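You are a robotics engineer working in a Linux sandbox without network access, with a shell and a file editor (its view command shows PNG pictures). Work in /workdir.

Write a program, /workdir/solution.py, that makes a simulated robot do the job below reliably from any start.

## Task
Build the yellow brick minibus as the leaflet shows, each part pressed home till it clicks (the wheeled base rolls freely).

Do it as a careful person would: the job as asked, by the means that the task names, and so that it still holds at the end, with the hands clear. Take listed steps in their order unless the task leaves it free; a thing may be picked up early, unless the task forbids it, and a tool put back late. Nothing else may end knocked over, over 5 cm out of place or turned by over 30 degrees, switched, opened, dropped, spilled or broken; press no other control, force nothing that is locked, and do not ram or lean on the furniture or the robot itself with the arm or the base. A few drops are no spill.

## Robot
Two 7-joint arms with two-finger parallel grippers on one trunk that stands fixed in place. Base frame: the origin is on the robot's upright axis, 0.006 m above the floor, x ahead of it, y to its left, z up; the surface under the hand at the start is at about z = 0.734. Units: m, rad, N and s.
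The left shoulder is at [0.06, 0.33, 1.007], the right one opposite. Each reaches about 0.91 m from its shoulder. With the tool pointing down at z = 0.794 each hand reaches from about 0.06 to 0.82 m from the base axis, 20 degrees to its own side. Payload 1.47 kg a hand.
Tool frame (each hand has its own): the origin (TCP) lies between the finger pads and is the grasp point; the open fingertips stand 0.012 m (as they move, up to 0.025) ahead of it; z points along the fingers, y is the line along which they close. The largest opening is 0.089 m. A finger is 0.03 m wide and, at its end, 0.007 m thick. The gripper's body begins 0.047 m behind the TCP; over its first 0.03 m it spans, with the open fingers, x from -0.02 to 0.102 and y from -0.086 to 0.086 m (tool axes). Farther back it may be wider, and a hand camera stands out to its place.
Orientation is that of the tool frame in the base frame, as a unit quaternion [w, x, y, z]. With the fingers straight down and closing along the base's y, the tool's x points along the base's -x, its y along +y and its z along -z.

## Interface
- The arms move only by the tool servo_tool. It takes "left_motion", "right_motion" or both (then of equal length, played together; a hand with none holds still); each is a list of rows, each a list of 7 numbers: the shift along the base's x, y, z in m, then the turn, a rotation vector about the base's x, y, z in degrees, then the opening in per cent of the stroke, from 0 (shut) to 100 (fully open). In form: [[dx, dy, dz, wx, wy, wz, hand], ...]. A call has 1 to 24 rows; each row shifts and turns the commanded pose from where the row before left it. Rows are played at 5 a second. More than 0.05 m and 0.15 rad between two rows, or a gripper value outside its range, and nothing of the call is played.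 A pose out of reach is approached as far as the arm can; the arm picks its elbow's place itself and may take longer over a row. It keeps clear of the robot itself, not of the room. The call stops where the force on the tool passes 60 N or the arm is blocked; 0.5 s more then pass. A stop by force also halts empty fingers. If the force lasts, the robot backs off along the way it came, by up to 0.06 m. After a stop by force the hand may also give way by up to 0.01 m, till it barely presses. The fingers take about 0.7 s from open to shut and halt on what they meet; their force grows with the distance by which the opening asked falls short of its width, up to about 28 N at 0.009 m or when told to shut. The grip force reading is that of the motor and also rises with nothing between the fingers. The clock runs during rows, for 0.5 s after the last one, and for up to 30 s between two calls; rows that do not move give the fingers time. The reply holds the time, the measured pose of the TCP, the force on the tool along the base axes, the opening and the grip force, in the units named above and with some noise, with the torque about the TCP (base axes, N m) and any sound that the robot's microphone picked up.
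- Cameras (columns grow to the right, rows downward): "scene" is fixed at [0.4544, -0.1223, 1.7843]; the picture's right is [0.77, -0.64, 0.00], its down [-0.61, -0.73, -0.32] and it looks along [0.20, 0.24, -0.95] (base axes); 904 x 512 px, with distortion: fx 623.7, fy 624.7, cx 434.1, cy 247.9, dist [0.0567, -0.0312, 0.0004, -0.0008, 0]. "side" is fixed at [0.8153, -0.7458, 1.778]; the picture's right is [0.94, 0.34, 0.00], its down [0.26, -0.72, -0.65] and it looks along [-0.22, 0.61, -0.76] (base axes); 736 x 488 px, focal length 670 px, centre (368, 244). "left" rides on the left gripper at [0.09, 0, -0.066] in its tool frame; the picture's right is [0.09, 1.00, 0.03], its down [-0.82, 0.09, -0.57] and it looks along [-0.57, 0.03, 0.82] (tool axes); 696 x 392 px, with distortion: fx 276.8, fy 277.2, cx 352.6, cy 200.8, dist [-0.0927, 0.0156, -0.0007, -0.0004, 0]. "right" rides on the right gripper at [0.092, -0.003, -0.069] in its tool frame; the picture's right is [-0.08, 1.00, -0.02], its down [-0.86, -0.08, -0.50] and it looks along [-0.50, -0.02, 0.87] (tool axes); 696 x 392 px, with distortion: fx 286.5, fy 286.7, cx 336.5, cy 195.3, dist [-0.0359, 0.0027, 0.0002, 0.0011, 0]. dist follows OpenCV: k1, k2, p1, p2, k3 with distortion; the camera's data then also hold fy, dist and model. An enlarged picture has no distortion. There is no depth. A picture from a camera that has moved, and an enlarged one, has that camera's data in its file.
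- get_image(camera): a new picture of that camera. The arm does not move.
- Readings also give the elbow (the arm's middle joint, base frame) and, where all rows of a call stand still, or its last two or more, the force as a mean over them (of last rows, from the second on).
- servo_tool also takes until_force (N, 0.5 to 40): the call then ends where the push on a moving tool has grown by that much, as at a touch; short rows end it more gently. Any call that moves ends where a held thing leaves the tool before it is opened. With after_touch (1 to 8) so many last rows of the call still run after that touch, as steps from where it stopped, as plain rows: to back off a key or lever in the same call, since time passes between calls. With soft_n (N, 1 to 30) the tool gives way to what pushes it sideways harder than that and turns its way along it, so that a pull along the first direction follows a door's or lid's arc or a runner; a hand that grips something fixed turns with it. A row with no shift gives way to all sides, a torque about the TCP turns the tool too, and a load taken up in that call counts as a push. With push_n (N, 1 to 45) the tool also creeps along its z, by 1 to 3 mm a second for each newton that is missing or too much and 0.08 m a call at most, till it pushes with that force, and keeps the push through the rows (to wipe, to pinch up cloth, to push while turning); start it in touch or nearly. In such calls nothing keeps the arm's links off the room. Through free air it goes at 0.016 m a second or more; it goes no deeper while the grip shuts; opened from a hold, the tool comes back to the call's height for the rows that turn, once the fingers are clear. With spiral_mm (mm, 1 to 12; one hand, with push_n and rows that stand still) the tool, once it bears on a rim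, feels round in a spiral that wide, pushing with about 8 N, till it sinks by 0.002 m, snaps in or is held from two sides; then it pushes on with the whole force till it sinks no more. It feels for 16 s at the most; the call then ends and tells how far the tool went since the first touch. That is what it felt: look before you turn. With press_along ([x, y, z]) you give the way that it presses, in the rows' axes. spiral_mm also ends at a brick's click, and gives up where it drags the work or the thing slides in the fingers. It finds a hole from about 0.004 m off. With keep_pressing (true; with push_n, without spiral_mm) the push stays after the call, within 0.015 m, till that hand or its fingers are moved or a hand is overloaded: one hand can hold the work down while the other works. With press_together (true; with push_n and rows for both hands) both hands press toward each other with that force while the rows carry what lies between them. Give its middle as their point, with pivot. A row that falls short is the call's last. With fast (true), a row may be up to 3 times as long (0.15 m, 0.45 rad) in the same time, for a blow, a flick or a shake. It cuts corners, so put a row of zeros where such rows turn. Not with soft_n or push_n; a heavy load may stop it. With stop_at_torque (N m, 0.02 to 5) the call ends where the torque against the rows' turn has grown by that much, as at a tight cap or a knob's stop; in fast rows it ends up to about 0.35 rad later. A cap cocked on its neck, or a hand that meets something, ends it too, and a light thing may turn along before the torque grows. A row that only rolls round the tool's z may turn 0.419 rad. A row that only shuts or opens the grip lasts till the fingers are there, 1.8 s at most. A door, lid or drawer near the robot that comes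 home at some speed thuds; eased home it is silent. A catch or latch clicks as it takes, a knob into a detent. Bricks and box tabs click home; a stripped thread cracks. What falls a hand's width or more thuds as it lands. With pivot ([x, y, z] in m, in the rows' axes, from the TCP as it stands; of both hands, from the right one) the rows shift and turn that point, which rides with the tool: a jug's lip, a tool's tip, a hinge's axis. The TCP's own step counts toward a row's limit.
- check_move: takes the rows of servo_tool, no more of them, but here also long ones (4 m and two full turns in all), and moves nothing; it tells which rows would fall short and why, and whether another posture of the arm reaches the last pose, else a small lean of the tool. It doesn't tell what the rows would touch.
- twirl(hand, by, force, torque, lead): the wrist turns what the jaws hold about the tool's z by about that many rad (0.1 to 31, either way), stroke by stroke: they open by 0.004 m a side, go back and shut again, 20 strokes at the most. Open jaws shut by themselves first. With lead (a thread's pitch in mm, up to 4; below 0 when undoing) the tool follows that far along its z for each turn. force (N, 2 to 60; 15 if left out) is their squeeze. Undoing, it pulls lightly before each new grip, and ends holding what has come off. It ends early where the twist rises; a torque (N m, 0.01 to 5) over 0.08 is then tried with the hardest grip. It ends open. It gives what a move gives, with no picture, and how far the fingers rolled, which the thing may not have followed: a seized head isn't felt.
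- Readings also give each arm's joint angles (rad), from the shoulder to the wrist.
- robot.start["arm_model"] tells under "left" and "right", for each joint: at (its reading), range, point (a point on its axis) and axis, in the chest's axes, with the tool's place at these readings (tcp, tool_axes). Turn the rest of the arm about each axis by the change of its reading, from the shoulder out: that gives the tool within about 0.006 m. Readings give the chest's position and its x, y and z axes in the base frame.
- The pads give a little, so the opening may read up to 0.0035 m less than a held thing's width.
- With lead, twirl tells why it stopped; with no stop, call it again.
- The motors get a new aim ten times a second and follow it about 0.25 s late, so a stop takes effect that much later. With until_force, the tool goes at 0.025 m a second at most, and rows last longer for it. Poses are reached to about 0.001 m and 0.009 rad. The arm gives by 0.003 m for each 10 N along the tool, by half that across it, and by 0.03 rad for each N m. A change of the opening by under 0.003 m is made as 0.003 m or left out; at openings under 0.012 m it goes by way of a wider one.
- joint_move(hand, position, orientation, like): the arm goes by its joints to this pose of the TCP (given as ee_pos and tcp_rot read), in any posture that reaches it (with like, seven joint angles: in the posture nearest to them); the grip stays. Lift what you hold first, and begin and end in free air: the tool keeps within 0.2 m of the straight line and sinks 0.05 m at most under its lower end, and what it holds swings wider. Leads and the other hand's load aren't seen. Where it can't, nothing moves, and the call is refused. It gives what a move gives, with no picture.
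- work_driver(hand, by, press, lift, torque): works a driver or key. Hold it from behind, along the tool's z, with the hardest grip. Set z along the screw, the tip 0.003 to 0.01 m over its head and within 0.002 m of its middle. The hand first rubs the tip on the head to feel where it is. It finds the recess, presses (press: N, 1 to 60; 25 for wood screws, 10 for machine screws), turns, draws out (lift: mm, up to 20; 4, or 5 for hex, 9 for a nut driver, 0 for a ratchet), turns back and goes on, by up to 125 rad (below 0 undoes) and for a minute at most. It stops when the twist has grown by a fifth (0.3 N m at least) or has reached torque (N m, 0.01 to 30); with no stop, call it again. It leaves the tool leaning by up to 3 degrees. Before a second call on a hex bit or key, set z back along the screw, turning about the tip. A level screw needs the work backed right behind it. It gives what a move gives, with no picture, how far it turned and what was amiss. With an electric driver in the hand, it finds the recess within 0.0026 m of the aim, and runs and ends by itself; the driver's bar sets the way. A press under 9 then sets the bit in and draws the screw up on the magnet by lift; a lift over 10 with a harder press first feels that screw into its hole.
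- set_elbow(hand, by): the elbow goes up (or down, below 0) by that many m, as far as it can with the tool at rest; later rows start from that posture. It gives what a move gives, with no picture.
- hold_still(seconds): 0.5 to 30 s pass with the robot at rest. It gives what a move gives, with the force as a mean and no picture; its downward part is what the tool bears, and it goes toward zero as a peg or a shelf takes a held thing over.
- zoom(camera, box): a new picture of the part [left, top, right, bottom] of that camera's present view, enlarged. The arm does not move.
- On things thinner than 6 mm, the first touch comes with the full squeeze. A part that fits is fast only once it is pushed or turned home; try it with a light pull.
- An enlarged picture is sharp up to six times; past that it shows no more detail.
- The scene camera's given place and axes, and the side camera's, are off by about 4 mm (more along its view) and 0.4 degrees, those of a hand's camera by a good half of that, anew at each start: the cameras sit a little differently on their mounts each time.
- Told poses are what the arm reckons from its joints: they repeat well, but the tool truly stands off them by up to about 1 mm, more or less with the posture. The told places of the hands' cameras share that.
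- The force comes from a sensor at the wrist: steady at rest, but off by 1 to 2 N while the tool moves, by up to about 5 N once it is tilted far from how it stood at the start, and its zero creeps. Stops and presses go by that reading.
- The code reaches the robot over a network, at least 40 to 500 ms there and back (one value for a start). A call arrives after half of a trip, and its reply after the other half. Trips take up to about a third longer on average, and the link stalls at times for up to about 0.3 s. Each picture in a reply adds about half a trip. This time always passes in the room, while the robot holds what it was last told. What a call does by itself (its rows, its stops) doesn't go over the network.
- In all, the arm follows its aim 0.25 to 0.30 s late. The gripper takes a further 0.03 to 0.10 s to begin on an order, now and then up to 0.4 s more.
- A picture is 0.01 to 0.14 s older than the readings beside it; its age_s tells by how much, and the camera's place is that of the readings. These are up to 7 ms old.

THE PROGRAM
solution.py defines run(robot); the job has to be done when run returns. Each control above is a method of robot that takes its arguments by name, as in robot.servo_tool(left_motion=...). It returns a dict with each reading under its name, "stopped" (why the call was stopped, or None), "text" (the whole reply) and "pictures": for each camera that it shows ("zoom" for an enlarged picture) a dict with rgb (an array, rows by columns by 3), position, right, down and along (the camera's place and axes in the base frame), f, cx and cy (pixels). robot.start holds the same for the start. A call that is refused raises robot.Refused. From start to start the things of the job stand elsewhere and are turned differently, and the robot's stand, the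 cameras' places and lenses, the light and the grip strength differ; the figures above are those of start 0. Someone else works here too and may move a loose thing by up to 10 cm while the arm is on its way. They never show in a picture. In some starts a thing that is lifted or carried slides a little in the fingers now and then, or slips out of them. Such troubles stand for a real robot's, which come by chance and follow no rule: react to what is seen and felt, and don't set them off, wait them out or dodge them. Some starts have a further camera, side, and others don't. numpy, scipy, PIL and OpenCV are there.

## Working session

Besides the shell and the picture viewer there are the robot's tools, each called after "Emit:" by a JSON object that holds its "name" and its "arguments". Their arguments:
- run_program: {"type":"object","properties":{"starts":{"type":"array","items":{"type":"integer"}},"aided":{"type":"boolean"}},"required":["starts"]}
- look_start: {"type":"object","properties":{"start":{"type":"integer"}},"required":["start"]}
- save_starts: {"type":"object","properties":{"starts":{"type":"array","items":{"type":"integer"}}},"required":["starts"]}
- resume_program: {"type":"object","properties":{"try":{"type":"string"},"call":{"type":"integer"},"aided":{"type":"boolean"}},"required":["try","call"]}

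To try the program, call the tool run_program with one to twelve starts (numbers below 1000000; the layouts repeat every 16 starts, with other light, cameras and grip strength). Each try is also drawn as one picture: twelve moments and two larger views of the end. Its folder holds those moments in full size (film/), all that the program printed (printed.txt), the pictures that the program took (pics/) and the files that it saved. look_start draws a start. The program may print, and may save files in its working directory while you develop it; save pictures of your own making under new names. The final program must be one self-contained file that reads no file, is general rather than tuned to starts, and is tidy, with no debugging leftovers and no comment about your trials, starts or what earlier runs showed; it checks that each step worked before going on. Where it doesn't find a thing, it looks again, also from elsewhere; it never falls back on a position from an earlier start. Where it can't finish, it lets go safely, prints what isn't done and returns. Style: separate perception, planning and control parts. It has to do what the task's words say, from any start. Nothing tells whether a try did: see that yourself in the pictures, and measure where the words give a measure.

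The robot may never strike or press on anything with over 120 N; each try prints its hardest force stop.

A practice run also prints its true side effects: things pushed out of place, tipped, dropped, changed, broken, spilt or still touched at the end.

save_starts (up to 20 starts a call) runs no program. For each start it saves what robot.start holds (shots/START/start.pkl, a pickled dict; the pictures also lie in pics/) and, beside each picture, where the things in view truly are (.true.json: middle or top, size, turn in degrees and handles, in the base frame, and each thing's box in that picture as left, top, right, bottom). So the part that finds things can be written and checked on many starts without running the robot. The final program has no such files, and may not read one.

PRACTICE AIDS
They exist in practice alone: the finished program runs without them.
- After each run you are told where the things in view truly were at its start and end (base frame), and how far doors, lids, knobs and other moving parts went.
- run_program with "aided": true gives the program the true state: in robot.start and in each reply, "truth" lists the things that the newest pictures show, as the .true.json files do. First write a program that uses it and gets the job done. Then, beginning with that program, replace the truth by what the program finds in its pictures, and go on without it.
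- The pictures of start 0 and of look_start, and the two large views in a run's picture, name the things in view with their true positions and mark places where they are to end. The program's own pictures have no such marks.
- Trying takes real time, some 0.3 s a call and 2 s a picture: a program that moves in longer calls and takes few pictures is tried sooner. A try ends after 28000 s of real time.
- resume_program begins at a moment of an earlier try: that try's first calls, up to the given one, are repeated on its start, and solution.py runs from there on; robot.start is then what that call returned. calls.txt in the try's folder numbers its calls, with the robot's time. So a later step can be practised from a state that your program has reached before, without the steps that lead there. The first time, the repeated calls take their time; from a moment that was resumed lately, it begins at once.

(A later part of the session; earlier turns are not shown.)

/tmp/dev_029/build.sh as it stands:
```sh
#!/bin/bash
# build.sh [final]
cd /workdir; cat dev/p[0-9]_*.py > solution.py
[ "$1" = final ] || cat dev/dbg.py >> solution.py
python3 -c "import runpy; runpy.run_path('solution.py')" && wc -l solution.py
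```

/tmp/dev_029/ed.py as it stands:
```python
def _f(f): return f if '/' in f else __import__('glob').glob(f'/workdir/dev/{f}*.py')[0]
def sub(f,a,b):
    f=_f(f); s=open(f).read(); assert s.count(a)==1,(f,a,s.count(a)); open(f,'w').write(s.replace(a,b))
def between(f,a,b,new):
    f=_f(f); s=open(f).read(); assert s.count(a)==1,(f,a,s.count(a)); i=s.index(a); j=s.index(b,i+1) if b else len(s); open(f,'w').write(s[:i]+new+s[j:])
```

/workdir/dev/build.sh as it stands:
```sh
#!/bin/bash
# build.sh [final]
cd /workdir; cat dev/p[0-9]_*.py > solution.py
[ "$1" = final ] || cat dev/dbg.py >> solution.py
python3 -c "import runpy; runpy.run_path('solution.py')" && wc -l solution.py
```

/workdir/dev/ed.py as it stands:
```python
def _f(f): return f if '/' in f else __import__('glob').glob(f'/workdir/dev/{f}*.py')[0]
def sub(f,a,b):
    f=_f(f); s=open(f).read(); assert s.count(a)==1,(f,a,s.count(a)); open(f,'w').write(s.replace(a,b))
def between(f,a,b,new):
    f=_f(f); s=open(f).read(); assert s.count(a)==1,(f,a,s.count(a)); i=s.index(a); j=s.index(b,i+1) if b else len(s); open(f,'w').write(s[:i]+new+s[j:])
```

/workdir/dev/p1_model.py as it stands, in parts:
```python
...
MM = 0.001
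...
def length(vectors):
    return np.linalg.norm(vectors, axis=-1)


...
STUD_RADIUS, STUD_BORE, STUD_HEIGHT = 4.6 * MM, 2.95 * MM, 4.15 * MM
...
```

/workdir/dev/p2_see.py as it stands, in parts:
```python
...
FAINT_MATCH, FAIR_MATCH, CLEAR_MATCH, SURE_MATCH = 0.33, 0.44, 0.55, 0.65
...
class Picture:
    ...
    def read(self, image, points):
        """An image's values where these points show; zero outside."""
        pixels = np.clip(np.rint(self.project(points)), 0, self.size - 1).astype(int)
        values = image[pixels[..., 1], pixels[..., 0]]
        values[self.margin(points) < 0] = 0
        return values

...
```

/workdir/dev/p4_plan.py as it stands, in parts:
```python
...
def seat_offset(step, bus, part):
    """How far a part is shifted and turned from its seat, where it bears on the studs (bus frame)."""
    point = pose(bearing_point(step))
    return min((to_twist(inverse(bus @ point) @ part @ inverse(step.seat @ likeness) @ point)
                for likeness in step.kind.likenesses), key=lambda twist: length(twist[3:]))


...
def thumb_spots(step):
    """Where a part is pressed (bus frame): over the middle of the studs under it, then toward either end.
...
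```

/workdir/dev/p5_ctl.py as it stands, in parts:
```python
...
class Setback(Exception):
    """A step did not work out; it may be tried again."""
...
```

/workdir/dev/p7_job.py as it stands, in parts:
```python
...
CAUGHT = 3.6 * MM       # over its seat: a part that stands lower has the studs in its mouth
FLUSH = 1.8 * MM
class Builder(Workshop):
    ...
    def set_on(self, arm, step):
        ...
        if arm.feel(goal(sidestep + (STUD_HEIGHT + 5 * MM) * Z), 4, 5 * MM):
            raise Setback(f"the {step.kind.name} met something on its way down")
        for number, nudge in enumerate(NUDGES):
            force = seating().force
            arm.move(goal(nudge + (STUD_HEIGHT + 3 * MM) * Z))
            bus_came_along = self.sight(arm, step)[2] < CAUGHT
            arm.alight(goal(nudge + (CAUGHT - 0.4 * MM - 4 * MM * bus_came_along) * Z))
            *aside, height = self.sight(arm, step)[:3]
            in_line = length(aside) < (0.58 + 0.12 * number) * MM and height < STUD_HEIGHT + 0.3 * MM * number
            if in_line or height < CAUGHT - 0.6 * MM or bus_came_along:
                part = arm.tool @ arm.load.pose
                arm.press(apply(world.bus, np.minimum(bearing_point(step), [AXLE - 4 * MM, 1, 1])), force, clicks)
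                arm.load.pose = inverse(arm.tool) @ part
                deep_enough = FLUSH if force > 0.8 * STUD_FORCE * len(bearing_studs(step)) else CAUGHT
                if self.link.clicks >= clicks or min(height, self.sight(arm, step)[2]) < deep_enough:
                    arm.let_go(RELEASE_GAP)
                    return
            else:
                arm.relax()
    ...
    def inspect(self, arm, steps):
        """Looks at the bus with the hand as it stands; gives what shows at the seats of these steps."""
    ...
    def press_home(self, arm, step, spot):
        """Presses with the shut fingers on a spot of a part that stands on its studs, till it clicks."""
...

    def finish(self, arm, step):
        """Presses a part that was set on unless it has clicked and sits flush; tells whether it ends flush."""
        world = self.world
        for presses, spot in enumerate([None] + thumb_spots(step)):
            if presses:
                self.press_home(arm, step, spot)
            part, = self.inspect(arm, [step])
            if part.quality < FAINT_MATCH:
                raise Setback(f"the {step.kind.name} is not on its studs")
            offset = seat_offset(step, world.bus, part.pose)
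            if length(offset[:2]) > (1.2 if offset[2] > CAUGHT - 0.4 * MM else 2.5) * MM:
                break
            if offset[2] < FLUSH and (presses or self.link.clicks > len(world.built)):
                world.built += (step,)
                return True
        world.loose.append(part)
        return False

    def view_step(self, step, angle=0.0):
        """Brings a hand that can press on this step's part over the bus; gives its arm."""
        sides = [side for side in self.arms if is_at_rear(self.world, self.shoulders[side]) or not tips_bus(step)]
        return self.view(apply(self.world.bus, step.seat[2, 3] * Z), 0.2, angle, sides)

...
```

```bash
cd /workdir/dev && cat > /tmp/e.py <<'EOF'
from ed import *
sub('p7', '''            in_line = length(aside) < (0.58 + 0.12 * number) * MM and height < STUD_HEIGHT + 0.3 * MM * number
            if in_line or height < CAUGHT - 0.6 * MM or bus_came_along:
''', '''            misfit = length(aside) + 1.5 * max(0.0, height - CAUGHT + 0.1 * MM)
            if misfit < (0.75 + 0.25 * number) * MM or height < CAUGHT - 0.6 * MM or bus_came_along:
''')
between('p7', '    def finish(', '    def view_step(', '''    def finish(self, arm, step):
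        """Presses a part that was set on unless it has clicked and sits flush; one beside its studs counts as loose."""
        world = self.world
        for presses, spot in enumerate([None] + thumb_spots(step)):
            if presses:
                self.press_home(arm, step, spot)
            part, = self.inspect(arm, [step])
            if part.quality < FAINT_MATCH:
                raise Setback(f"the {step.kind.name} is not on its studs")
            *aside, height = seat_offset(step, world.bus, part.pose)[:3]
            gripped = height < CAUGHT - 0.4 * MM and length(aside) < 5 * MM
            if gripped and height < FLUSH and (presses or self.link.clicks > len(world.built)):
                world.built += (step,)
                return
            if not gripped and length(aside) > 1.2 * MM:
                break
        if gripped:
            raise Setback(f"the {step.kind.name} sticks on its studs")
        world.loose.append(part)

''')
EOF
PYTHONPATH=. python3 /tmp/e.py; grep -n "def track_seated" -A22 p3_table.py; awk '/STEP 9/{f=1} /STEP 10/{f=0} f' ../runs/036_start90/printed.txt | grep -v "press \|SEATED" | cut -c1-170 | head -30
```

```text
155:def track_seated(picture, step, built, bus, screens=()):
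156-    """Finds a part on its seat or on the studs round it."""
157-    screens = [*screens, *bodies([other for other in built if other is not step], bus)]
158-    shifts = np.outer(np.arange(0, 5, 0.7) * MM, Z)
159-    near = Thing(step.kind, *track(picture, shape_of(step.kind), bus @ step.seat, shifts, np.zeros((1, 3)),
160-                                   [2 * MM] * 3 + [2 * DEG] * 3, screens))
161-    far = track_part(picture, Thing(step.kind, raised(bus @ step.seat, STUD_HEIGHT)), screens, hop=0.0)
162-    for part in (near, far):
163-        part.quality *= not sinks_into(step.kind, part.pose, [*screens, shape_of(BASE).solids[0].moved(bus)])
164-    return far if far.quality > near.quality + 0.05 else near
165-
166-
167-def solve_mount(sightings):
168-    """A hand camera's mount error and the base's pose, from (told camera pose, base in camera) pairs."""
169-    first = sightings[0][0] @ sightings[0][1]
170-    noise = np.array([0.3 * MM] * 3 + [0.2 * DEG] * 3)
171-
172-    def misfit(values):
173-        mount, base = from_twist(values[:6]), first @ from_twist(values[6:])
174-        errors = [to_twist(inverse(base) @ told @ mount @ seen) / noise for told, seen in sightings]
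175-        return np.r_[np.ravel(errors), values[:3] / (4 * MM), values[3:6] / (0.4 * DEG), base[:2, 2] / (0.15 * DEG)]
176-
177-    result = least_squares(misfit, np.zeros(12), loss="soft_l1", x_scale=1e-3)
366   549 STEP 9 white roof brick
366   549   pick right cost 5.8 direct True w 64 open 70 at [ 549.5 -288.7  753.5] h114.2 t0.0 grasp [ 0.   5.8 23.4] h-90.0 t14.0
370   558   detect ['orange ro 0.70']
370   558   close 0.66 [-2.08  0.28 -0.65][-0.  -0.  -0.4] up [-0.  0.  1.]
370   558   pick right cost 6.2 direct True w 64 open 68 at [ 547.4 -288.4  752.9] h113.9 t0.0 grasp [ 0.   2.5 23.9] h-90.0 t0.0
375   569   took w 63.7 err [ 0.15  0.41 -0.52][-0.02  0.11 -0.03] F [-0.3 -0.4  2.4]
377   574    ! [] stopped in row 11 (right hand): the held thing left the tool; the commanded pose is now the measured one
378   574 SETBACK the white brick does not show in the hand
Setback: the white brick does not show in the hand.
379   574   staging [ 408.  -184.   749.1] h112.7 t0.2 up [0. 0. 1.]
380   582 SETBACK the white brick slipped out of the fingers
Setback: the white brick slipped out of the fingers.
391   584   find_bus 0.5251950278801004 [455.7 -17.3 768.6] h-89.6 t0.4
391   584   detect ['yellow br 0.75']
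391   584   detect ['white bri 0.51']
391   584   detect ['orange ro 0.69', 'white bri 0.48 LYING']
395   624   CHECKED 9 clicks 9 missing []
395   624 STEP 9 white roof brick
395   624   pick left cost 1.1 direct True w 64 open 82 at [464.2  -6.6 843. ] h-178.9 t0.6 grasp [ 0.   2.5 16.9] h90.0 t0.0
399   634   detect []
399   634   close 0.74 [ 0.42 -1.12  0.64][-0.5 -0.4 -0.2] up [ 0. -0.  1.]
399   634   pick left cost 1.0 direct True w 64 open 82 at [464.7  -7.7 843.6] h-179.1 t0.0 grasp [ 0.   2.5 16.9] h90.0 t0.0
403   642   took w 63.7 err [ 0.26 -0.39 -0.38][ 0.16 -0.32 -0.07] F [ 0.1  0.1 -0.2]
406   644   sight q 0.64 0.70 off [ 2.11  0.08 38.15][-0.7 -0.4  0.1] dheld [-0.87 -0.77  0.73][-0.1  0.1  0. ] bus [456.2 -16.2 766.4] h-90.2 t0.1 F [ 0.3  0.4 -0.2]
409   648   sight q 0.63 0.68 off [ 0.06 -0.14  7.54][-0.1 -0.2  0.4] dheld [-0.07  0.44 -0.14][-0.1  0.  -0.1] bus [455.9 -16.  766.4] h-90.2 t0.1 F [ 0.  -0.4 -0.4]
411   650   sight q 0.64 0.67 off [-0.28 -0.02  3.21][0.2 0.1 0. ] dheld [ 0.04 -0.02 -0.07][-0.  -0.1 -0. ] bus [456.1 -15.9 766.4] h-90.3 t0.2 F [-0.1  0.1  3.6]
411   650   PRESS 28.0
414   653    ! ['heard: click'] None
The white roof brick is on.
```

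```bash
cd /workdir; bash dev/build.sh final && python3 - <<'EOF'
import ast,re,collections
src=open('solution.py').read(); t=ast.parse(src)
names=collections.Counter()
for n in ast.walk(t):
    if isinstance(n,ast.Name) and isinstance(n.ctx,ast.Load): names[n.id]+=1
    if isinstance(n,ast.Attribute) and isinstance(n.ctx,ast.Load): names[n.attr]+=1
for n in ast.walk(t):
    if isinstance(n,(ast.FunctionDef,ast.ClassDef)) and not names[n.name]: print('unused def',n.name)
    if isinstance(n,ast.Name) and isinstance(n.ctx,ast.Store) and not names[n.id] and n.id!='_': print('unused name',n.id,n.lineno)
    if isinstance(n,ast.Attribute) and isinstance(n.ctx,ast.Store) and not names[n.attr]: print('unused attr',n.attr,n.lineno)
    if isinstance(n,(ast.Import,ast.ImportFrom)):
        for a in n.names:
            if not names[a.asname or a.name]: print('unused import',a.name)
    if isinstance(n,ast.FunctionDef):
        used={m.id for m in ast.walk(n) if isinstance(m,ast.Name) and isinstance(m.ctx,ast.Load)}
        for a in n.args.args:
            if a.arg not in used and a.arg!='self': print('unused arg',n.name,a.arg)
        for m in ast.walk(n):
            if isinstance(m,ast.Name) and isinstance(m.ctx,ast.Store) and m.id not in used and m.id!='_': print('unused local',n.name,m.id)
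L=src.split('\n'); print(collections.Counter(min(14,len(l)//10) for l in L if len(l)>=110))
EOF
cat dev/p2_see.py
```

```text
2140 solution.py
unused def run
Counter({11: 73, 12: 23, 13: 2})
# ======================================================================================
# Perception
# ======================================================================================

TINTS = {"orange": (-20, 32, 0.36), "yellow": (22, 68, 0.5), "blue": (190, 260, 0.3)}
FAINT_MATCH, FAIR_MATCH, CLEAR_MATCH, SURE_MATCH = 0.33, 0.44, 0.55, 0.65
UNEVENNESS = 0.2                            # by which a part's worst half may fall short of the whole


class Picture:
    """An undistorted picture. Its pose is the told one, put right by the camera's mount error."""

    def __init__(self, data, mount):
        axes = Rotation.from_matrix(np.c_[data["right"], data["down"], data["along"]]).as_matrix()
        self.rgb = np.ascontiguousarray(data["rgb"]).astype(np.float32)
        self.told = pose(data["position"], axes)
        self.pose = self.told @ mount
        self.eye = self.pose[:3, 3]
        self.focal = float(data["f"])
        self.centre = np.array([data["cx"], data["cy"]]) - 0.5
        self.size = np.array(self.rgb.shape[1::-1])
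        self._fields, self._masks, self._explained = {}, {}, []

    def without(self, shapes):
        """The same picture, in which the edges of these shapes no longer count."""
        rest = copy.copy(self)
        rest._fields = {}
        rest._explained = [shape.only(self.margin(shape.points) > 5).seen_from(self.eye) for shape in shapes]
        return rest

    def local(self, points):
        return (points - self.eye) @ self.pose[:3, :3]

    def project(self, points):
        local = self.local(points)
        return self.centre + self.focal * local[..., :2] / np.maximum(local[..., 2:], 1e-4)

    def margin(self, points):
        """How far inside the picture points lie, in pixels."""
        pixels = self.project(points)
        return np.minimum(pixels, self.size - 1 - pixels).min(-1)

    def scale(self, point):
        """Pixels for each metre at this point."""
        return self.focal / max(self.local(point)[2], 0.02)

    def read(self, image, points):
        """An image's values where these points show; zero outside."""
        pixels = np.clip(np.rint(self.project(points)), 0, self.size - 1).astype(int)
        values = image[pixels[..., 1], pixels[..., 0]]
        values[self.margin(points) < 0] = 0
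        return values

    def directions(self, points, tangents):
        local, along = self.local(points), tangents @ self.pose[:3, :3]
        return unit(along[..., :2] * local[..., 2:] - local[..., :2] * along[..., 2:])

    @cached_property
    def smooth(self):
        return cv2.GaussianBlur(self.rgb, (0, 0), 0.7)

    def edge_field(self, shrink):
        """Edge strength (0 to 1) and twice the edge's direction, as complex numbers."""
        if shrink not in self._fields:
            image = cv2.resize(self.rgb, None, fx=shrink, fy=shrink, interpolation=cv2.INTER_AREA)
            gx, gy = (cv2.Scharr(image, -1, *order) / 32 for order in ((1, 0), (0, 1)))
            energy = (gx * gx + gy * gy).sum(2) + (1.5 + 0.025 * length(image)) ** 2
            parts = np.dstack([(gy * gy - gx * gx).sum(2), -2 * (gx * gy).sum(2)]) / energy[..., None]
            drawn = np.zeros_like(parts)
            for edges in self._explained:
                columns, rows = (shrink * (self.project(edges.points) + 0.5)).astype(int).T
                dx, dy = self.directions(edges.points, edges.tangents).T
                drawn[rows, columns] = np.c_[dx * dx - dy * dy, 2 * dx * dy]
            parts[(unit(parts) * unit(cv2.blur(drawn, (3, 3)))).sum(2) > 0.7] = 0
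            parts = cv2.GaussianBlur(parts, (0, 0), 0.7)
            self._fields[shrink] = np.pad((parts[..., 0] + 1j * parts[..., 1])[1:-1, 1:-1], 1)
        return self._fields[shrink]

    def mask(self, colour):
        if colour not in self._masks:
            self._masks[colour] = colour_mask(self.rgb, colour)
        return self._masks[colour]


def colour_mask(rgb, colour):
    hue, saturation, _ = cv2.split(cv2.cvtColor(cv2.GaussianBlur(rgb, (0, 0), 1.2) + 2, cv2.COLOR_RGB2HSV))
    if colour not in TINTS:
        return saturation < 0.5
    first_hue, last_hue, least_saturation = TINTS[colour]
    return ((hue - first_hue) % 360 < last_hue - first_hue) & (saturation > least_saturation)


def scan(picture, shape, rotations, centres, density=1.2 / MM):
    """How well a shape's edges show (-1 to 1), for each rotation and each of some close centres."""
    middle = centres.mean(0)
    shrink = min(1.0, 2 ** (np.round(2 * np.log2(density / picture.scale(middle))) / 2))
    edges = picture.edge_field(shrink)
    back = np.swapaxes(rotations, 1, 2)
    points = shape.points @ back
    facing = shape.facing(unit((picture.eye - middle - points) @ rotations))
    ways = picture.directions(middle + points, shape.tangents @ back)
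    weights = (facing * (ways[..., 0] - 1j * ways[..., 1]) ** 2).astype(np.complex64)
    lens = shrink * np.array([[picture.focal, 0, 0], [0, picture.focal, 0], [*(picture.centre + 0.5), 1 / shrink]])
    offsets = (points @ picture.pose[:3, :3] @ lens).astype(np.float32)
    origins = (picture.local(centres) @ lens).astype(np.float32)
    scores = []
    batch = max(1, 50000 // (len(centres) * len(shape.points)))
    for some in (slice(first, first + batch) for first in range(0, len(rotations), batch)):
        u, v, depth = (origins[None, :, None, k] + offsets[some, None, :, k] for k in range(3))
        index = (np.clip(v / depth, 0, edges.shape[0] - 1).astype(np.int32) * edges.shape[1]
                 + np.clip(u / depth, 0, edges.shape[1] - 1).astype(np.int32))
        scores.append((edges.take(index) @ weights[some, :, None])[..., 0].real)
    return np.vstack(scores) / np.maximum(facing.sum(1), 1)[:, None]


def edge_offsets(picture, pixels, normals, spread):
    """How far along its normal an edge lies from each pixel, and how sure that is."""
    stride = max(0.5, spread / 5)
    steps = span(3 * spread + 2, stride)
    lines = pixels[:, None] + steps[None, :, None] * normals[:, None]
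    sideways = (normals[:, ::-1] * [1, -1])[:, None]
    profile = np.mean([cv2.remap(picture.smooth, (lines + k * sideways).astype(np.float32), None,
                                 cv2.INTER_LINEAR, borderMode=cv2.BORDER_REPLICATE) for k in (-1.3, 0, 1.3)], 0)
    slope = length(profile[:, 2:] - profile[:, :-2]) / np.sqrt(2 * stride)
    before, here, after = slope[:, :-2], slope[:, 1:-1], slope[:, 2:]
    peak = (here > before) & (here >= after)
    places = steps[2:-2] + peak * stride / 2 * (before - after) / np.minimum(before - 2 * here + after, -1e-6)
    contrast = (here / (1.5 + 0.025 * length(profile[:, 2:-2]))) ** 2
    weights = peak * contrast / (1 + contrast) * np.exp(-0.5 * (places / spread) ** 2)
    total = weights.sum(1)
    return (weights * places).sum(1) / (total + 1e-9), total / (total + 0.3)


def shown_edges(picture, shape, place, screens=()):
    back = inverse(place)
    shape = shape.only(picture.margin(apply(place, shape.points)) > 3)
    return shape.seen_from(apply(back, picture.eye), [screen.moved(back) for screen in screens])


def fit(picture, shape, guess, doubt, screens=(), reach=1.0 * MM):
    """Draws a shape onto the picture's edges, from a pose that is off by about `reach` at most.

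    Doubt is how far the guess may be off, along and about the shape's own axes. Gives the pose
    and how well the edges match there.
    """
    place, scale = guess, picture.scale(guess[:3, 3])
    stiffness = np.diag(1 / np.square(doubt))
    for turn_number, spread in enumerate(np.geomspace(reach, 0.2 * MM, 10)):
        if turn_number % 5 == 0:
            edges = shown_edges(picture, shape, place, screens)
            if len(edges.points) < 25:
                return guess, 0.0
        points = apply(place, edges.points)
        local = picture.local(points)
        normals = picture.directions(points, edges.tangents @ place[:3, :3].T)[:, ::-1] * [-1, 1]
        offsets, weights = edge_offsets(picture, picture.project(points), normals, max(0.8, spread * scale))
        pull = np.c_[normals, -(normals * local[:, :2]).sum(1) / local[:, 2]] * picture.focal / local[:, 2:]
        pull = pull @ picture.pose[:3, :3].T @ place[:3, :3]
        jacobian = np.c_[pull, np.cross(edges.points, pull)]
        weighted = jacobian.T * weights / 4
        strain = stiffness @ to_twist(inverse(guess) @ place)
        place = place @ from_twist(np.linalg.solve(weighted @ jacobian + stiffness, weighted @ offsets - strain))
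    quality = scan(picture, edges, place[None, :3, :3], place[None, :3, 3], density=2.5 / MM)[0, 0]
    return place, float(quality)


def fit_firmly(picture, shape, guess, doubt, screens=(), hop=PITCH):
    """Fits till the pose settles, and makes sure that it is not a whole stud off."""
    best = fit(picture, shape, guess, doubt, screens, 1.3 * MM)
    for _ in range(3):
        place, quality = best
        if quality < 0.7 * FAINT_MATCH:
            break
        hops = apply(place, hop * np.array([0 * X, X, -X, Y, -Y]))
        edges = shown_edges(picture, shape, place, screens)
        scores = np.array([scan(picture, edges, place[None, :3, :3], centre[None])[0, 0] for centre in hops])
        settled = length(place[:3, 3] - guess[:3, 3]) < 1.5 * MM
        scores[0] *= 0.9 if settled else 1.0
        if settled and (hop == 0 or scores.argmax() == 0):
            break
        guess = pose(hops[scores.argmax()], place[:3, :3])
        other = fit(picture, shape, guess, doubt, screens)
        if other[1] <= quality:
            break
        best = other
    return best


def track(picture, shape, guess, shifts, turns, doubt, screens=(), hop=0.0):
    """Finds a shape near a guess, among these shifts and turns (base frame) about its middle."""
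    edges = shown_edges(picture, shape, guess, screens).thinned(300)
    if len(edges.points) < 25:
        return guess, 0.0
    rotations, centres = turn(turns) @ guess[:3, :3], guess[:3, 3] + shifts
    scores = scan(picture, edges, rotations, centres, density=1.5 / MM)
    r, c = np.unravel_index(scores.argmax(), scores.shape)
    return fit_firmly(picture, shape, pose(centres[c], rotations[r]), doubt, screens, hop)


def weakest_match(picture, shape, place, screens=()):
    """How well a shape matches in its worst half or direction; a mere line on the table fails in one."""
    edges = shown_edges(picture, shape, place, screens)
    edges = edges.only(np.abs(edges.tangents @ unit(apply(inverse(place), picture.eye))) < 0.95)
    if len(edges.points) < 25:
        return 0.0
    points = apply(place, edges.points)
    pixels, ways = picture.project(points), picture.directions(points, edges.tangents @ place[:3, :3].T)
    groups = [group for way in spokes(8)[:, :2] for group in ((pixels - pixels.mean(0)) @ way > 0, np.abs(ways @ way) > 0.7)]
    return min(float(scan(picture, edges.only(group), place[None, :3, :3], place[None, :3, 3], density=2.5 / MM)[0, 0])
               for group in groups if group.any())


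def colour_match(picture, kind, place, screens=()):
    """Whether a part shows in its colour (0 to 1); glare may wash out most of a tint."""
    edges = shape_of(kind).points
    points = apply(place, 0.8 * edges[np.abs(edges[:, 2]) <= kind.half[2] + 1e-6])
    shown = picture.margin(points) > 0
    for screen in screens:
        shown &= ~screen.hides(points, unit(picture.eye - points))
    share = picture.read(picture.mask(kind.colour), points[shown]).mean() if shown.any() else 0.0
    return float(np.interp(share, (0.05, 0.3) if kind.colour in TINTS else (0.5, 0.8), (0, 1)))


def overlap(first, second):
    """Whether two sightings claim the same room."""
    if length(first.position - second.position) > length(first.kind.half) + length(second.kind.half):
        return False
    for one, other in ((first, second), (second, first)):
        points = apply(one.pose, grid(*[np.linspace(-1, 1, 4)] * 3) * (one.kind.half - 5 * MM))
        points[:, 2] = other.position[2]
        if shape_of(other.kind).solids[0].moved(other.pose).distance(points).min() < 0:
            return True
    return False


def likely_middles(picture, kind, scale):
    """Where in a picture the middle of such a part may lie."""
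    def square(size):
        return (int(size * scale) | 1,) * 2

    filled = cv2.morphologyEx(picture.mask(kind.colour).astype(np.float32), cv2.MORPH_CLOSE, np.ones(square(0.8 * kind.height)))
    likely = cv2.blur(filled, square(PITCH)) > 0.4
    if kind.colour not in TINTS:
        near, far = (cv2.blur(picture.rgb.min(2), square(size)) for size in (0.02, 0.12))
        likely &= (cv2.blur(np.abs(picture.edge_field(1.0)), square(2 * PITCH)) > 0.1) & (near > 1.08 * far)
    return likely


def sweep(picture, shape, rotations, centres):
    """The likeliest poses of a shape among many centres, patch by patch, each with its score."""
    hints = []
    patches = np.unique(centres[:, :2] // (24 * MM), axis=0, return_inverse=True)[1].ravel()
    for patch in np.unique(patches):
        close = centres[patches == patch]
        scores = scan(picture, shape, rotations, close)
        for _ in range(2):
            r, c = np.unravel_index(scores.argmax(), scores.shape)
            hints.append((pose(close[c], rotations[r]), float(scores[r, c])))
            scores[:, length(close - close[c]) < 10 * MM] = -1
    return hints


def share_out(pictures, spots):
    """Spots, grouped by the picture that shows them best."""
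    choices = np.argmax([picture.margin(spots + LEVEL * Z) for picture in pictures], 0)
    return [(picture, spots[choices == k]) for k, picture in enumerate(pictures) if (choices == k).any()]


def examine(picture, hint, screens, lie):
    """Fits a part to the picture from a hint and rates it. A part seldom comes to stand on its end."""
    shape, upward = shape_of(hint.kind), np.abs(hint.pose[2, :3])
    doubt = np.r_[10 * MM - 7 * MM * upward, (8 if lie == LEANING else 0.5) * DEG + 5 * DEG * upward]
    if lie == LEANING:
        shifts, tilts = span(4 * MM, 2 * MM), span(16 * DEG, 8 * DEG)
        place, quality = track(picture, shape, hint.pose, grid(shifts, shifts, [0]),
                               grid(tilts, tilts, span(8 * DEG, 4 * DEG)), doubt, screens, PITCH)
    else:
        place, quality = fit_firmly(picture, shape, hint.pose, doubt, screens)
    if quality > FAIR_MATCH:
        quality = min(quality, weakest_match(picture, shape, place, screens) + UNEVENNESS)
        quality *= colour_match(picture, hint.kind, place, screens)
        quality -= 0.12 if underside(hint.kind, place) > 0.03 else 0.0
    count = len(shown_edges(picture, shape, place, screens).points)
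    return Thing(hint.kind, levelled(place), quality, quality ** 2 * np.sqrt(count))


def detect(pictures, kinds, floor, screens=(), known=(), lie=UPRIGHT):
    """Finds parts of these kinds that rest on some spot of a floor, the best seen first."""
    hints = []
    for kind, (picture, spots) in itertools.product(kinds, share_out(pictures, floor)):
        likely = likely_middles(picture, kind, picture.scale(spots.mean(0)))
        sample = shape_of(kind).thinned(260)
        for resting in resting_turns(kind, lie):
            likenesses = kind.symmetry if abs(resting[2, 2]) > 0.999 else 1
            angles = np.arange(0, 2 * np.pi / likenesses, 2.8 * MM / length(kind.half))
            centres = spots + Z * underside(kind, resting)
            hints += [(Thing(kind, *hint), picture) for hint in
                      sweep(picture, sample, turn(np.outer(angles, Z)) @ resting, centres[picture.read(likely, centres)])]
    sightings, tried = [], []
    for hint, picture in sorted(hints, key=lambda pair: -pair[0].quality):
        if hint.quality < FAINT_MATCH / 2 or lie == LEANING and len(tried) > 200:
            break
        rivals = [other for other in tried if other.kind is hint.kind
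                  and abs(other.pose[2, 2] - hint.pose[2, 2]) < 0.35 and overlap(hint, other)]
        if len(rivals) < (7 if lie == LEANING else 4) and not (rivals and hint.quality < 0.7 * rivals[0].quality):
            tried.append(hint)
            sightings.append(examine(picture, hint, screens, lie))
    found = []
    for thing in sorted(sightings, key=lambda thing: -thing.evidence):
        if thing.quality > FAIR_MATCH and not any(overlap(thing, other) for other in [*known, *found]):
            found.append(thing)
    return found
```

```bash
cd /workdir && sed -n 1,153p dev/p3_table.py
```

```text
@dataclass
class Tray:
    pose: np.ndarray
    half: np.ndarray

    def outside(self, places):
        """How far places (x, y) lie outside the tray; below zero within it."""
        local = (np.asarray(places)[..., :2] - self.pose[:2, 3]) @ self.pose[:2, :2]
        return (np.abs(local) - self.half).max(-1)

    def solids(self, table):
        block = Solid.box([*-self.half, table - 0.1], [*self.half, table + TRAY_RIM])
        walls = [block.cut(-way, way * np.r_[self.half - TRAY_WALL, 0]) for way in (X, -X, Y, -Y)]
        return [solid.moved(self.pose) for solid in walls]


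class TableMap:
    """A picture laid flat on a level plane, with the table's own colour made grey."""
    CELL = 2 * MM
    LOW, HIGH = np.array([0.2, -0.8]), np.array([1.15, 0.8])

    def __init__(self, picture, height):
        axes = [np.arange(a, b, self.CELL) for a, b in zip(self.LOW, self.HIGH)]
        points = grid(*axes, [height]).reshape(len(axes[0]), len(axes[1]), 3)
        rgb = cv2.remap(picture.smooth, picture.project(points).astype(np.float32), None, cv2.INTER_LINEAR) + 4
        self.height, self.places = height, points[..., :2]
        self.shown = (picture.margin(points) > 3) & (rgb.max(2) > 5)
        tints = (rgb / rgb.mean(2, keepdims=True))[self.shown]
        usual = np.median(tints, 0)
        for radius in (0.15, 0.1, 0.06):
            usual = np.median(np.vstack([tints[length(tints - usual) < radius], usual]), 0)
        self.rgb = rgb / usual

    def patches(self, mask, least_area):
        """The outlines of a mask's patches in the base frame, the largest first."""
        outlines = cv2.findContours(mask, cv2.RETR_EXTERNAL, cv2.CHAIN_APPROX_NONE)[0]
        large = [outline for outline in outlines if cv2.contourArea(outline) * self.CELL ** 2 > least_area]
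        return [(self.LOW + outline[:, 0, ::-1] * self.CELL).astype(np.float32)
                for outline in sorted(large, key=cv2.contourArea, reverse=True)]

    def trays(self):
        greenness = self.rgb[..., 1] / self.rgb[..., ::2].max(2) - 1
        green = (greenness > 0.45 * np.median(np.r_[greenness[greenness > 0.04], 0.2])).astype(np.uint8)
        boxes = map(cv2.minAreaRect, self.patches(cv2.morphologyEx(green, cv2.MORPH_OPEN, np.ones((3, 3))), 0.02))
        return [Tray(pose([*middle, 0], turn(Z * angle * DEG)), np.array(size) / 2)
                for middle, size, angle in boxes if 0.15 < min(size) and max(size) < 0.45]

    def clutter(self, base):
        """Edges of some length, but for those of the base."""
        shade = cv2.GaussianBlur(np.log(self.rgb + 20), (0, 0), 1.0)
        edges = cv2.Canny(np.clip(90 * (shade - 3), 0, 255).astype(np.uint8), 22, 50, L2gradient=True)
        edges[length(self.places - base[:2]) < 0.115] = 0
        _, labels, sizes, _ = cv2.connectedComponentsWithStats(edges)
        return ((sizes[labels, cv2.CC_STAT_AREA] > 15) & (edges > 0)).astype(np.uint8)

    def beside(self, trays):
        return np.min([tray.outside(self.places) for tray in trays] + [np.ones(self.shown.shape)], 0)

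    def bare_places(self, trays, base):
        """Places on the bare table round the base, and how much room each of them has."""
        free = self.shown & (self.clutter(base) == 0) & (self.beside(trays) > 0)
        room = cv2.distanceTransform(free.astype(np.uint8), cv2.DIST_L2, 5) * self.CELL
        labels = cv2.connectedComponents((room > 0.04).astype(np.uint8))[1]
        bare = ((labels == labels.flat[length(self.places - base[:2]).argmin()]) & (labels > 0))[::4, ::4]
        return self.places[::4, ::4][bare], room[::4, ::4][bare]

    def leaflet(self, trays, base):
        """The printed card that leans back behind the base, as solids."""
        behind = (self.places[..., 0] > base[0] + 0.05) & (np.abs(self.places[..., 1] - base[1]) < 0.4)
        printed = self.clutter(base) * (behind & (self.beside(trays) > 0.02))
        for operation, size in ((cv2.MORPH_CLOSE, 39), (cv2.MORPH_OPEN, 25)):
            printed = cv2.morphologyEx(printed, operation, np.ones((size, size)))
        solids = []
        for outline in self.patches(printed, 0.015)[:1]:
            foot = cv2.convexHull(outline[outline[:, 0] < outline[:, 0].min() + 0.15])[:, 0]
            sides = unit(np.roll(foot, -1, 0) - foot)[:, ::-1] * [1, -1]
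            sides *= np.sign((sides * (foot - foot.mean(0))).sum(1))[:, None]
            normals = unit(np.c_[sides, 0.25 * (sides[:, 0] < -0.8)])
            solids.append(Solid(normals, (normals * np.c_[foot, np.full(len(foot), self.height)]).sum(1) + 0.015))
        return solids


def track_bus(picture, steps, guess, screens=(), slack=1.0, depth=0.0):
    """Finds the bus near a guess; it rolls along more readily than it shifts sideways."""
    shifts = grid(span(22 * MM * slack, 1.5 * MM), span(9 * MM * slack, 1.5 * MM), span(depth, 3 * MM))
    turns = np.outer(span(6 * DEG * slack, 1.5 * DEG), Z)
    doubt = [5 * MM] * 3 + [2 * DEG] * 3
    return track(picture, bus_shape(steps), guess, shifts @ guess[:3, :3].T, turns, doubt, screens, PITCH * (slack >= 1))


def find_bus(pictures, steps, floor):
    """Finds the partly built bus on any spot of a floor; gives its pose and its match."""
    sample = bus_shape(steps).seen_from(10 * Z).thinned(250)
    rotations = turn(np.outer(np.arange(0, 360, 2.5) * DEG, Z))
    hints = []
    for picture, spots in share_out(pictures, floor):
        window = (int(0.06 * picture.scale(spots.mean(0))) | 1,) * 2
        busy = cv2.blur(np.abs(picture.edge_field(1.0)), window) > 0.08
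        centres = spots + Z * underside(BASE, np.eye(3))
        hints += [(*hint, picture) for hint in sweep(picture, sample, rotations, centres[picture.read(busy, centres)])]
    hints.sort(key=lambda hint: -hint[1])
    return max((track_bus(picture, steps, place) for place, _, picture in hints[:8]),
               key=lambda result: result[1], default=(None, 0.0))


def follow_bus(picture, steps, guess, screens=(), slack=1.0):
    """Finds the bus near where it was, or else a little farther off."""
    near = track_bus(picture, steps, guess, screens, slack)
    far = track_bus(picture, steps, guess, screens, 2.5, 3 * MM) if near[1] < CLEAR_MATCH else near
    return far if far[1] > near[1] + 0.05 else near


def track_held(picture, kind, guess, tool, screens=(), slack=1.0):
    """Finds the part between the fingers, where it can slide along the pads and swing about them."""
    slide = span(7.5 * MM * slack, 1.5 * MM)
    shifts = grid(slide, [0], slide) @ tool[:3, :3].T
    spins = span(10 * DEG * slack, 5 * DEG) if kind.form == "round" else [0]
    turns = grid([0], span(15 * DEG * slack, 3 * DEG), spins) @ tool[:3, :3].T
    return track(picture, shape_of(kind), guess, shifts, turns, [4 * MM] * 3 + [3 * DEG] * 3, screens)


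def follow_held(picture, kind, guess, tool, screens=()):
    """Finds the held part; that it has slid is only believed where this matches clearly better."""
    place, quality = track_held(picture, kind, guess, tool, screens, 0.3)
    for slack in (1.0, 2.0):
        if quality < SURE_MATCH:
            other = track_held(picture, kind, guess, tool, screens, slack)
            if other[1] > max(quality + 0.08, CLEAR_MATCH - 0.05) and not sinks_into(kind, other[0], screens):
                place, quality = other
    return place, quality


def clings(picture, part, tool, opening, screens):
    """Whether a part that was held (tool frame) hangs on one of the opened fingers."""
    shift = (opening / 2 - np.abs(part.points[:, 1]).max()) * Y
    return any(track_held(picture, part.kind, tool @ pose(way * shift) @ part.pose, tool, screens)[1] > CLEAR_MATCH
               for way in (1, -1))


def track_part(picture, thing, screens=(), hop=PITCH):
    """Finds a part within a few millimetres of where it should be, by its edges alone."""
    shifts = grid(span(7.5 * MM, 1.5 * MM), span(7.5 * MM, 1.5 * MM), span(2 * MM, 2 * MM))
    turns = np.outer(span(9 * DEG, 3 * DEG), Z)
    return Thing(thing.kind, *track(picture, shape_of(thing.kind), thing.pose, shifts, turns,
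                                    [3 * MM] * 3 + [2 * DEG] * 3, screens, hop))


def track_either_way(picture, thing, screens):
    """Finds a part near where it should be; from afar, its studs may have been taken for its underside."""
    parts = [track_part(picture, Thing(thing.kind, thing.pose @ pose(rotation=turn(np.pi * axis))), screens)
             for axis in (0 * X, X, Y, Z)[:4 if thing.kind.symmetry == 1 else 2]]
    return max(parts, key=lambda part: part.quality + 0.03 * (part is parts[0]))
```

```bash
cd /workdir && wc -l solution.py && python3 -c "import ast;ast.parse(open('solution.py').read())" && grep -n "dbg\|open(\|np.save\|imwrite\|pickle" solution.py | head; ls runs | tail -5
```

```text
2140 solution.py
036_start94
036_start95
036_start96
036_start97
036_start98
```

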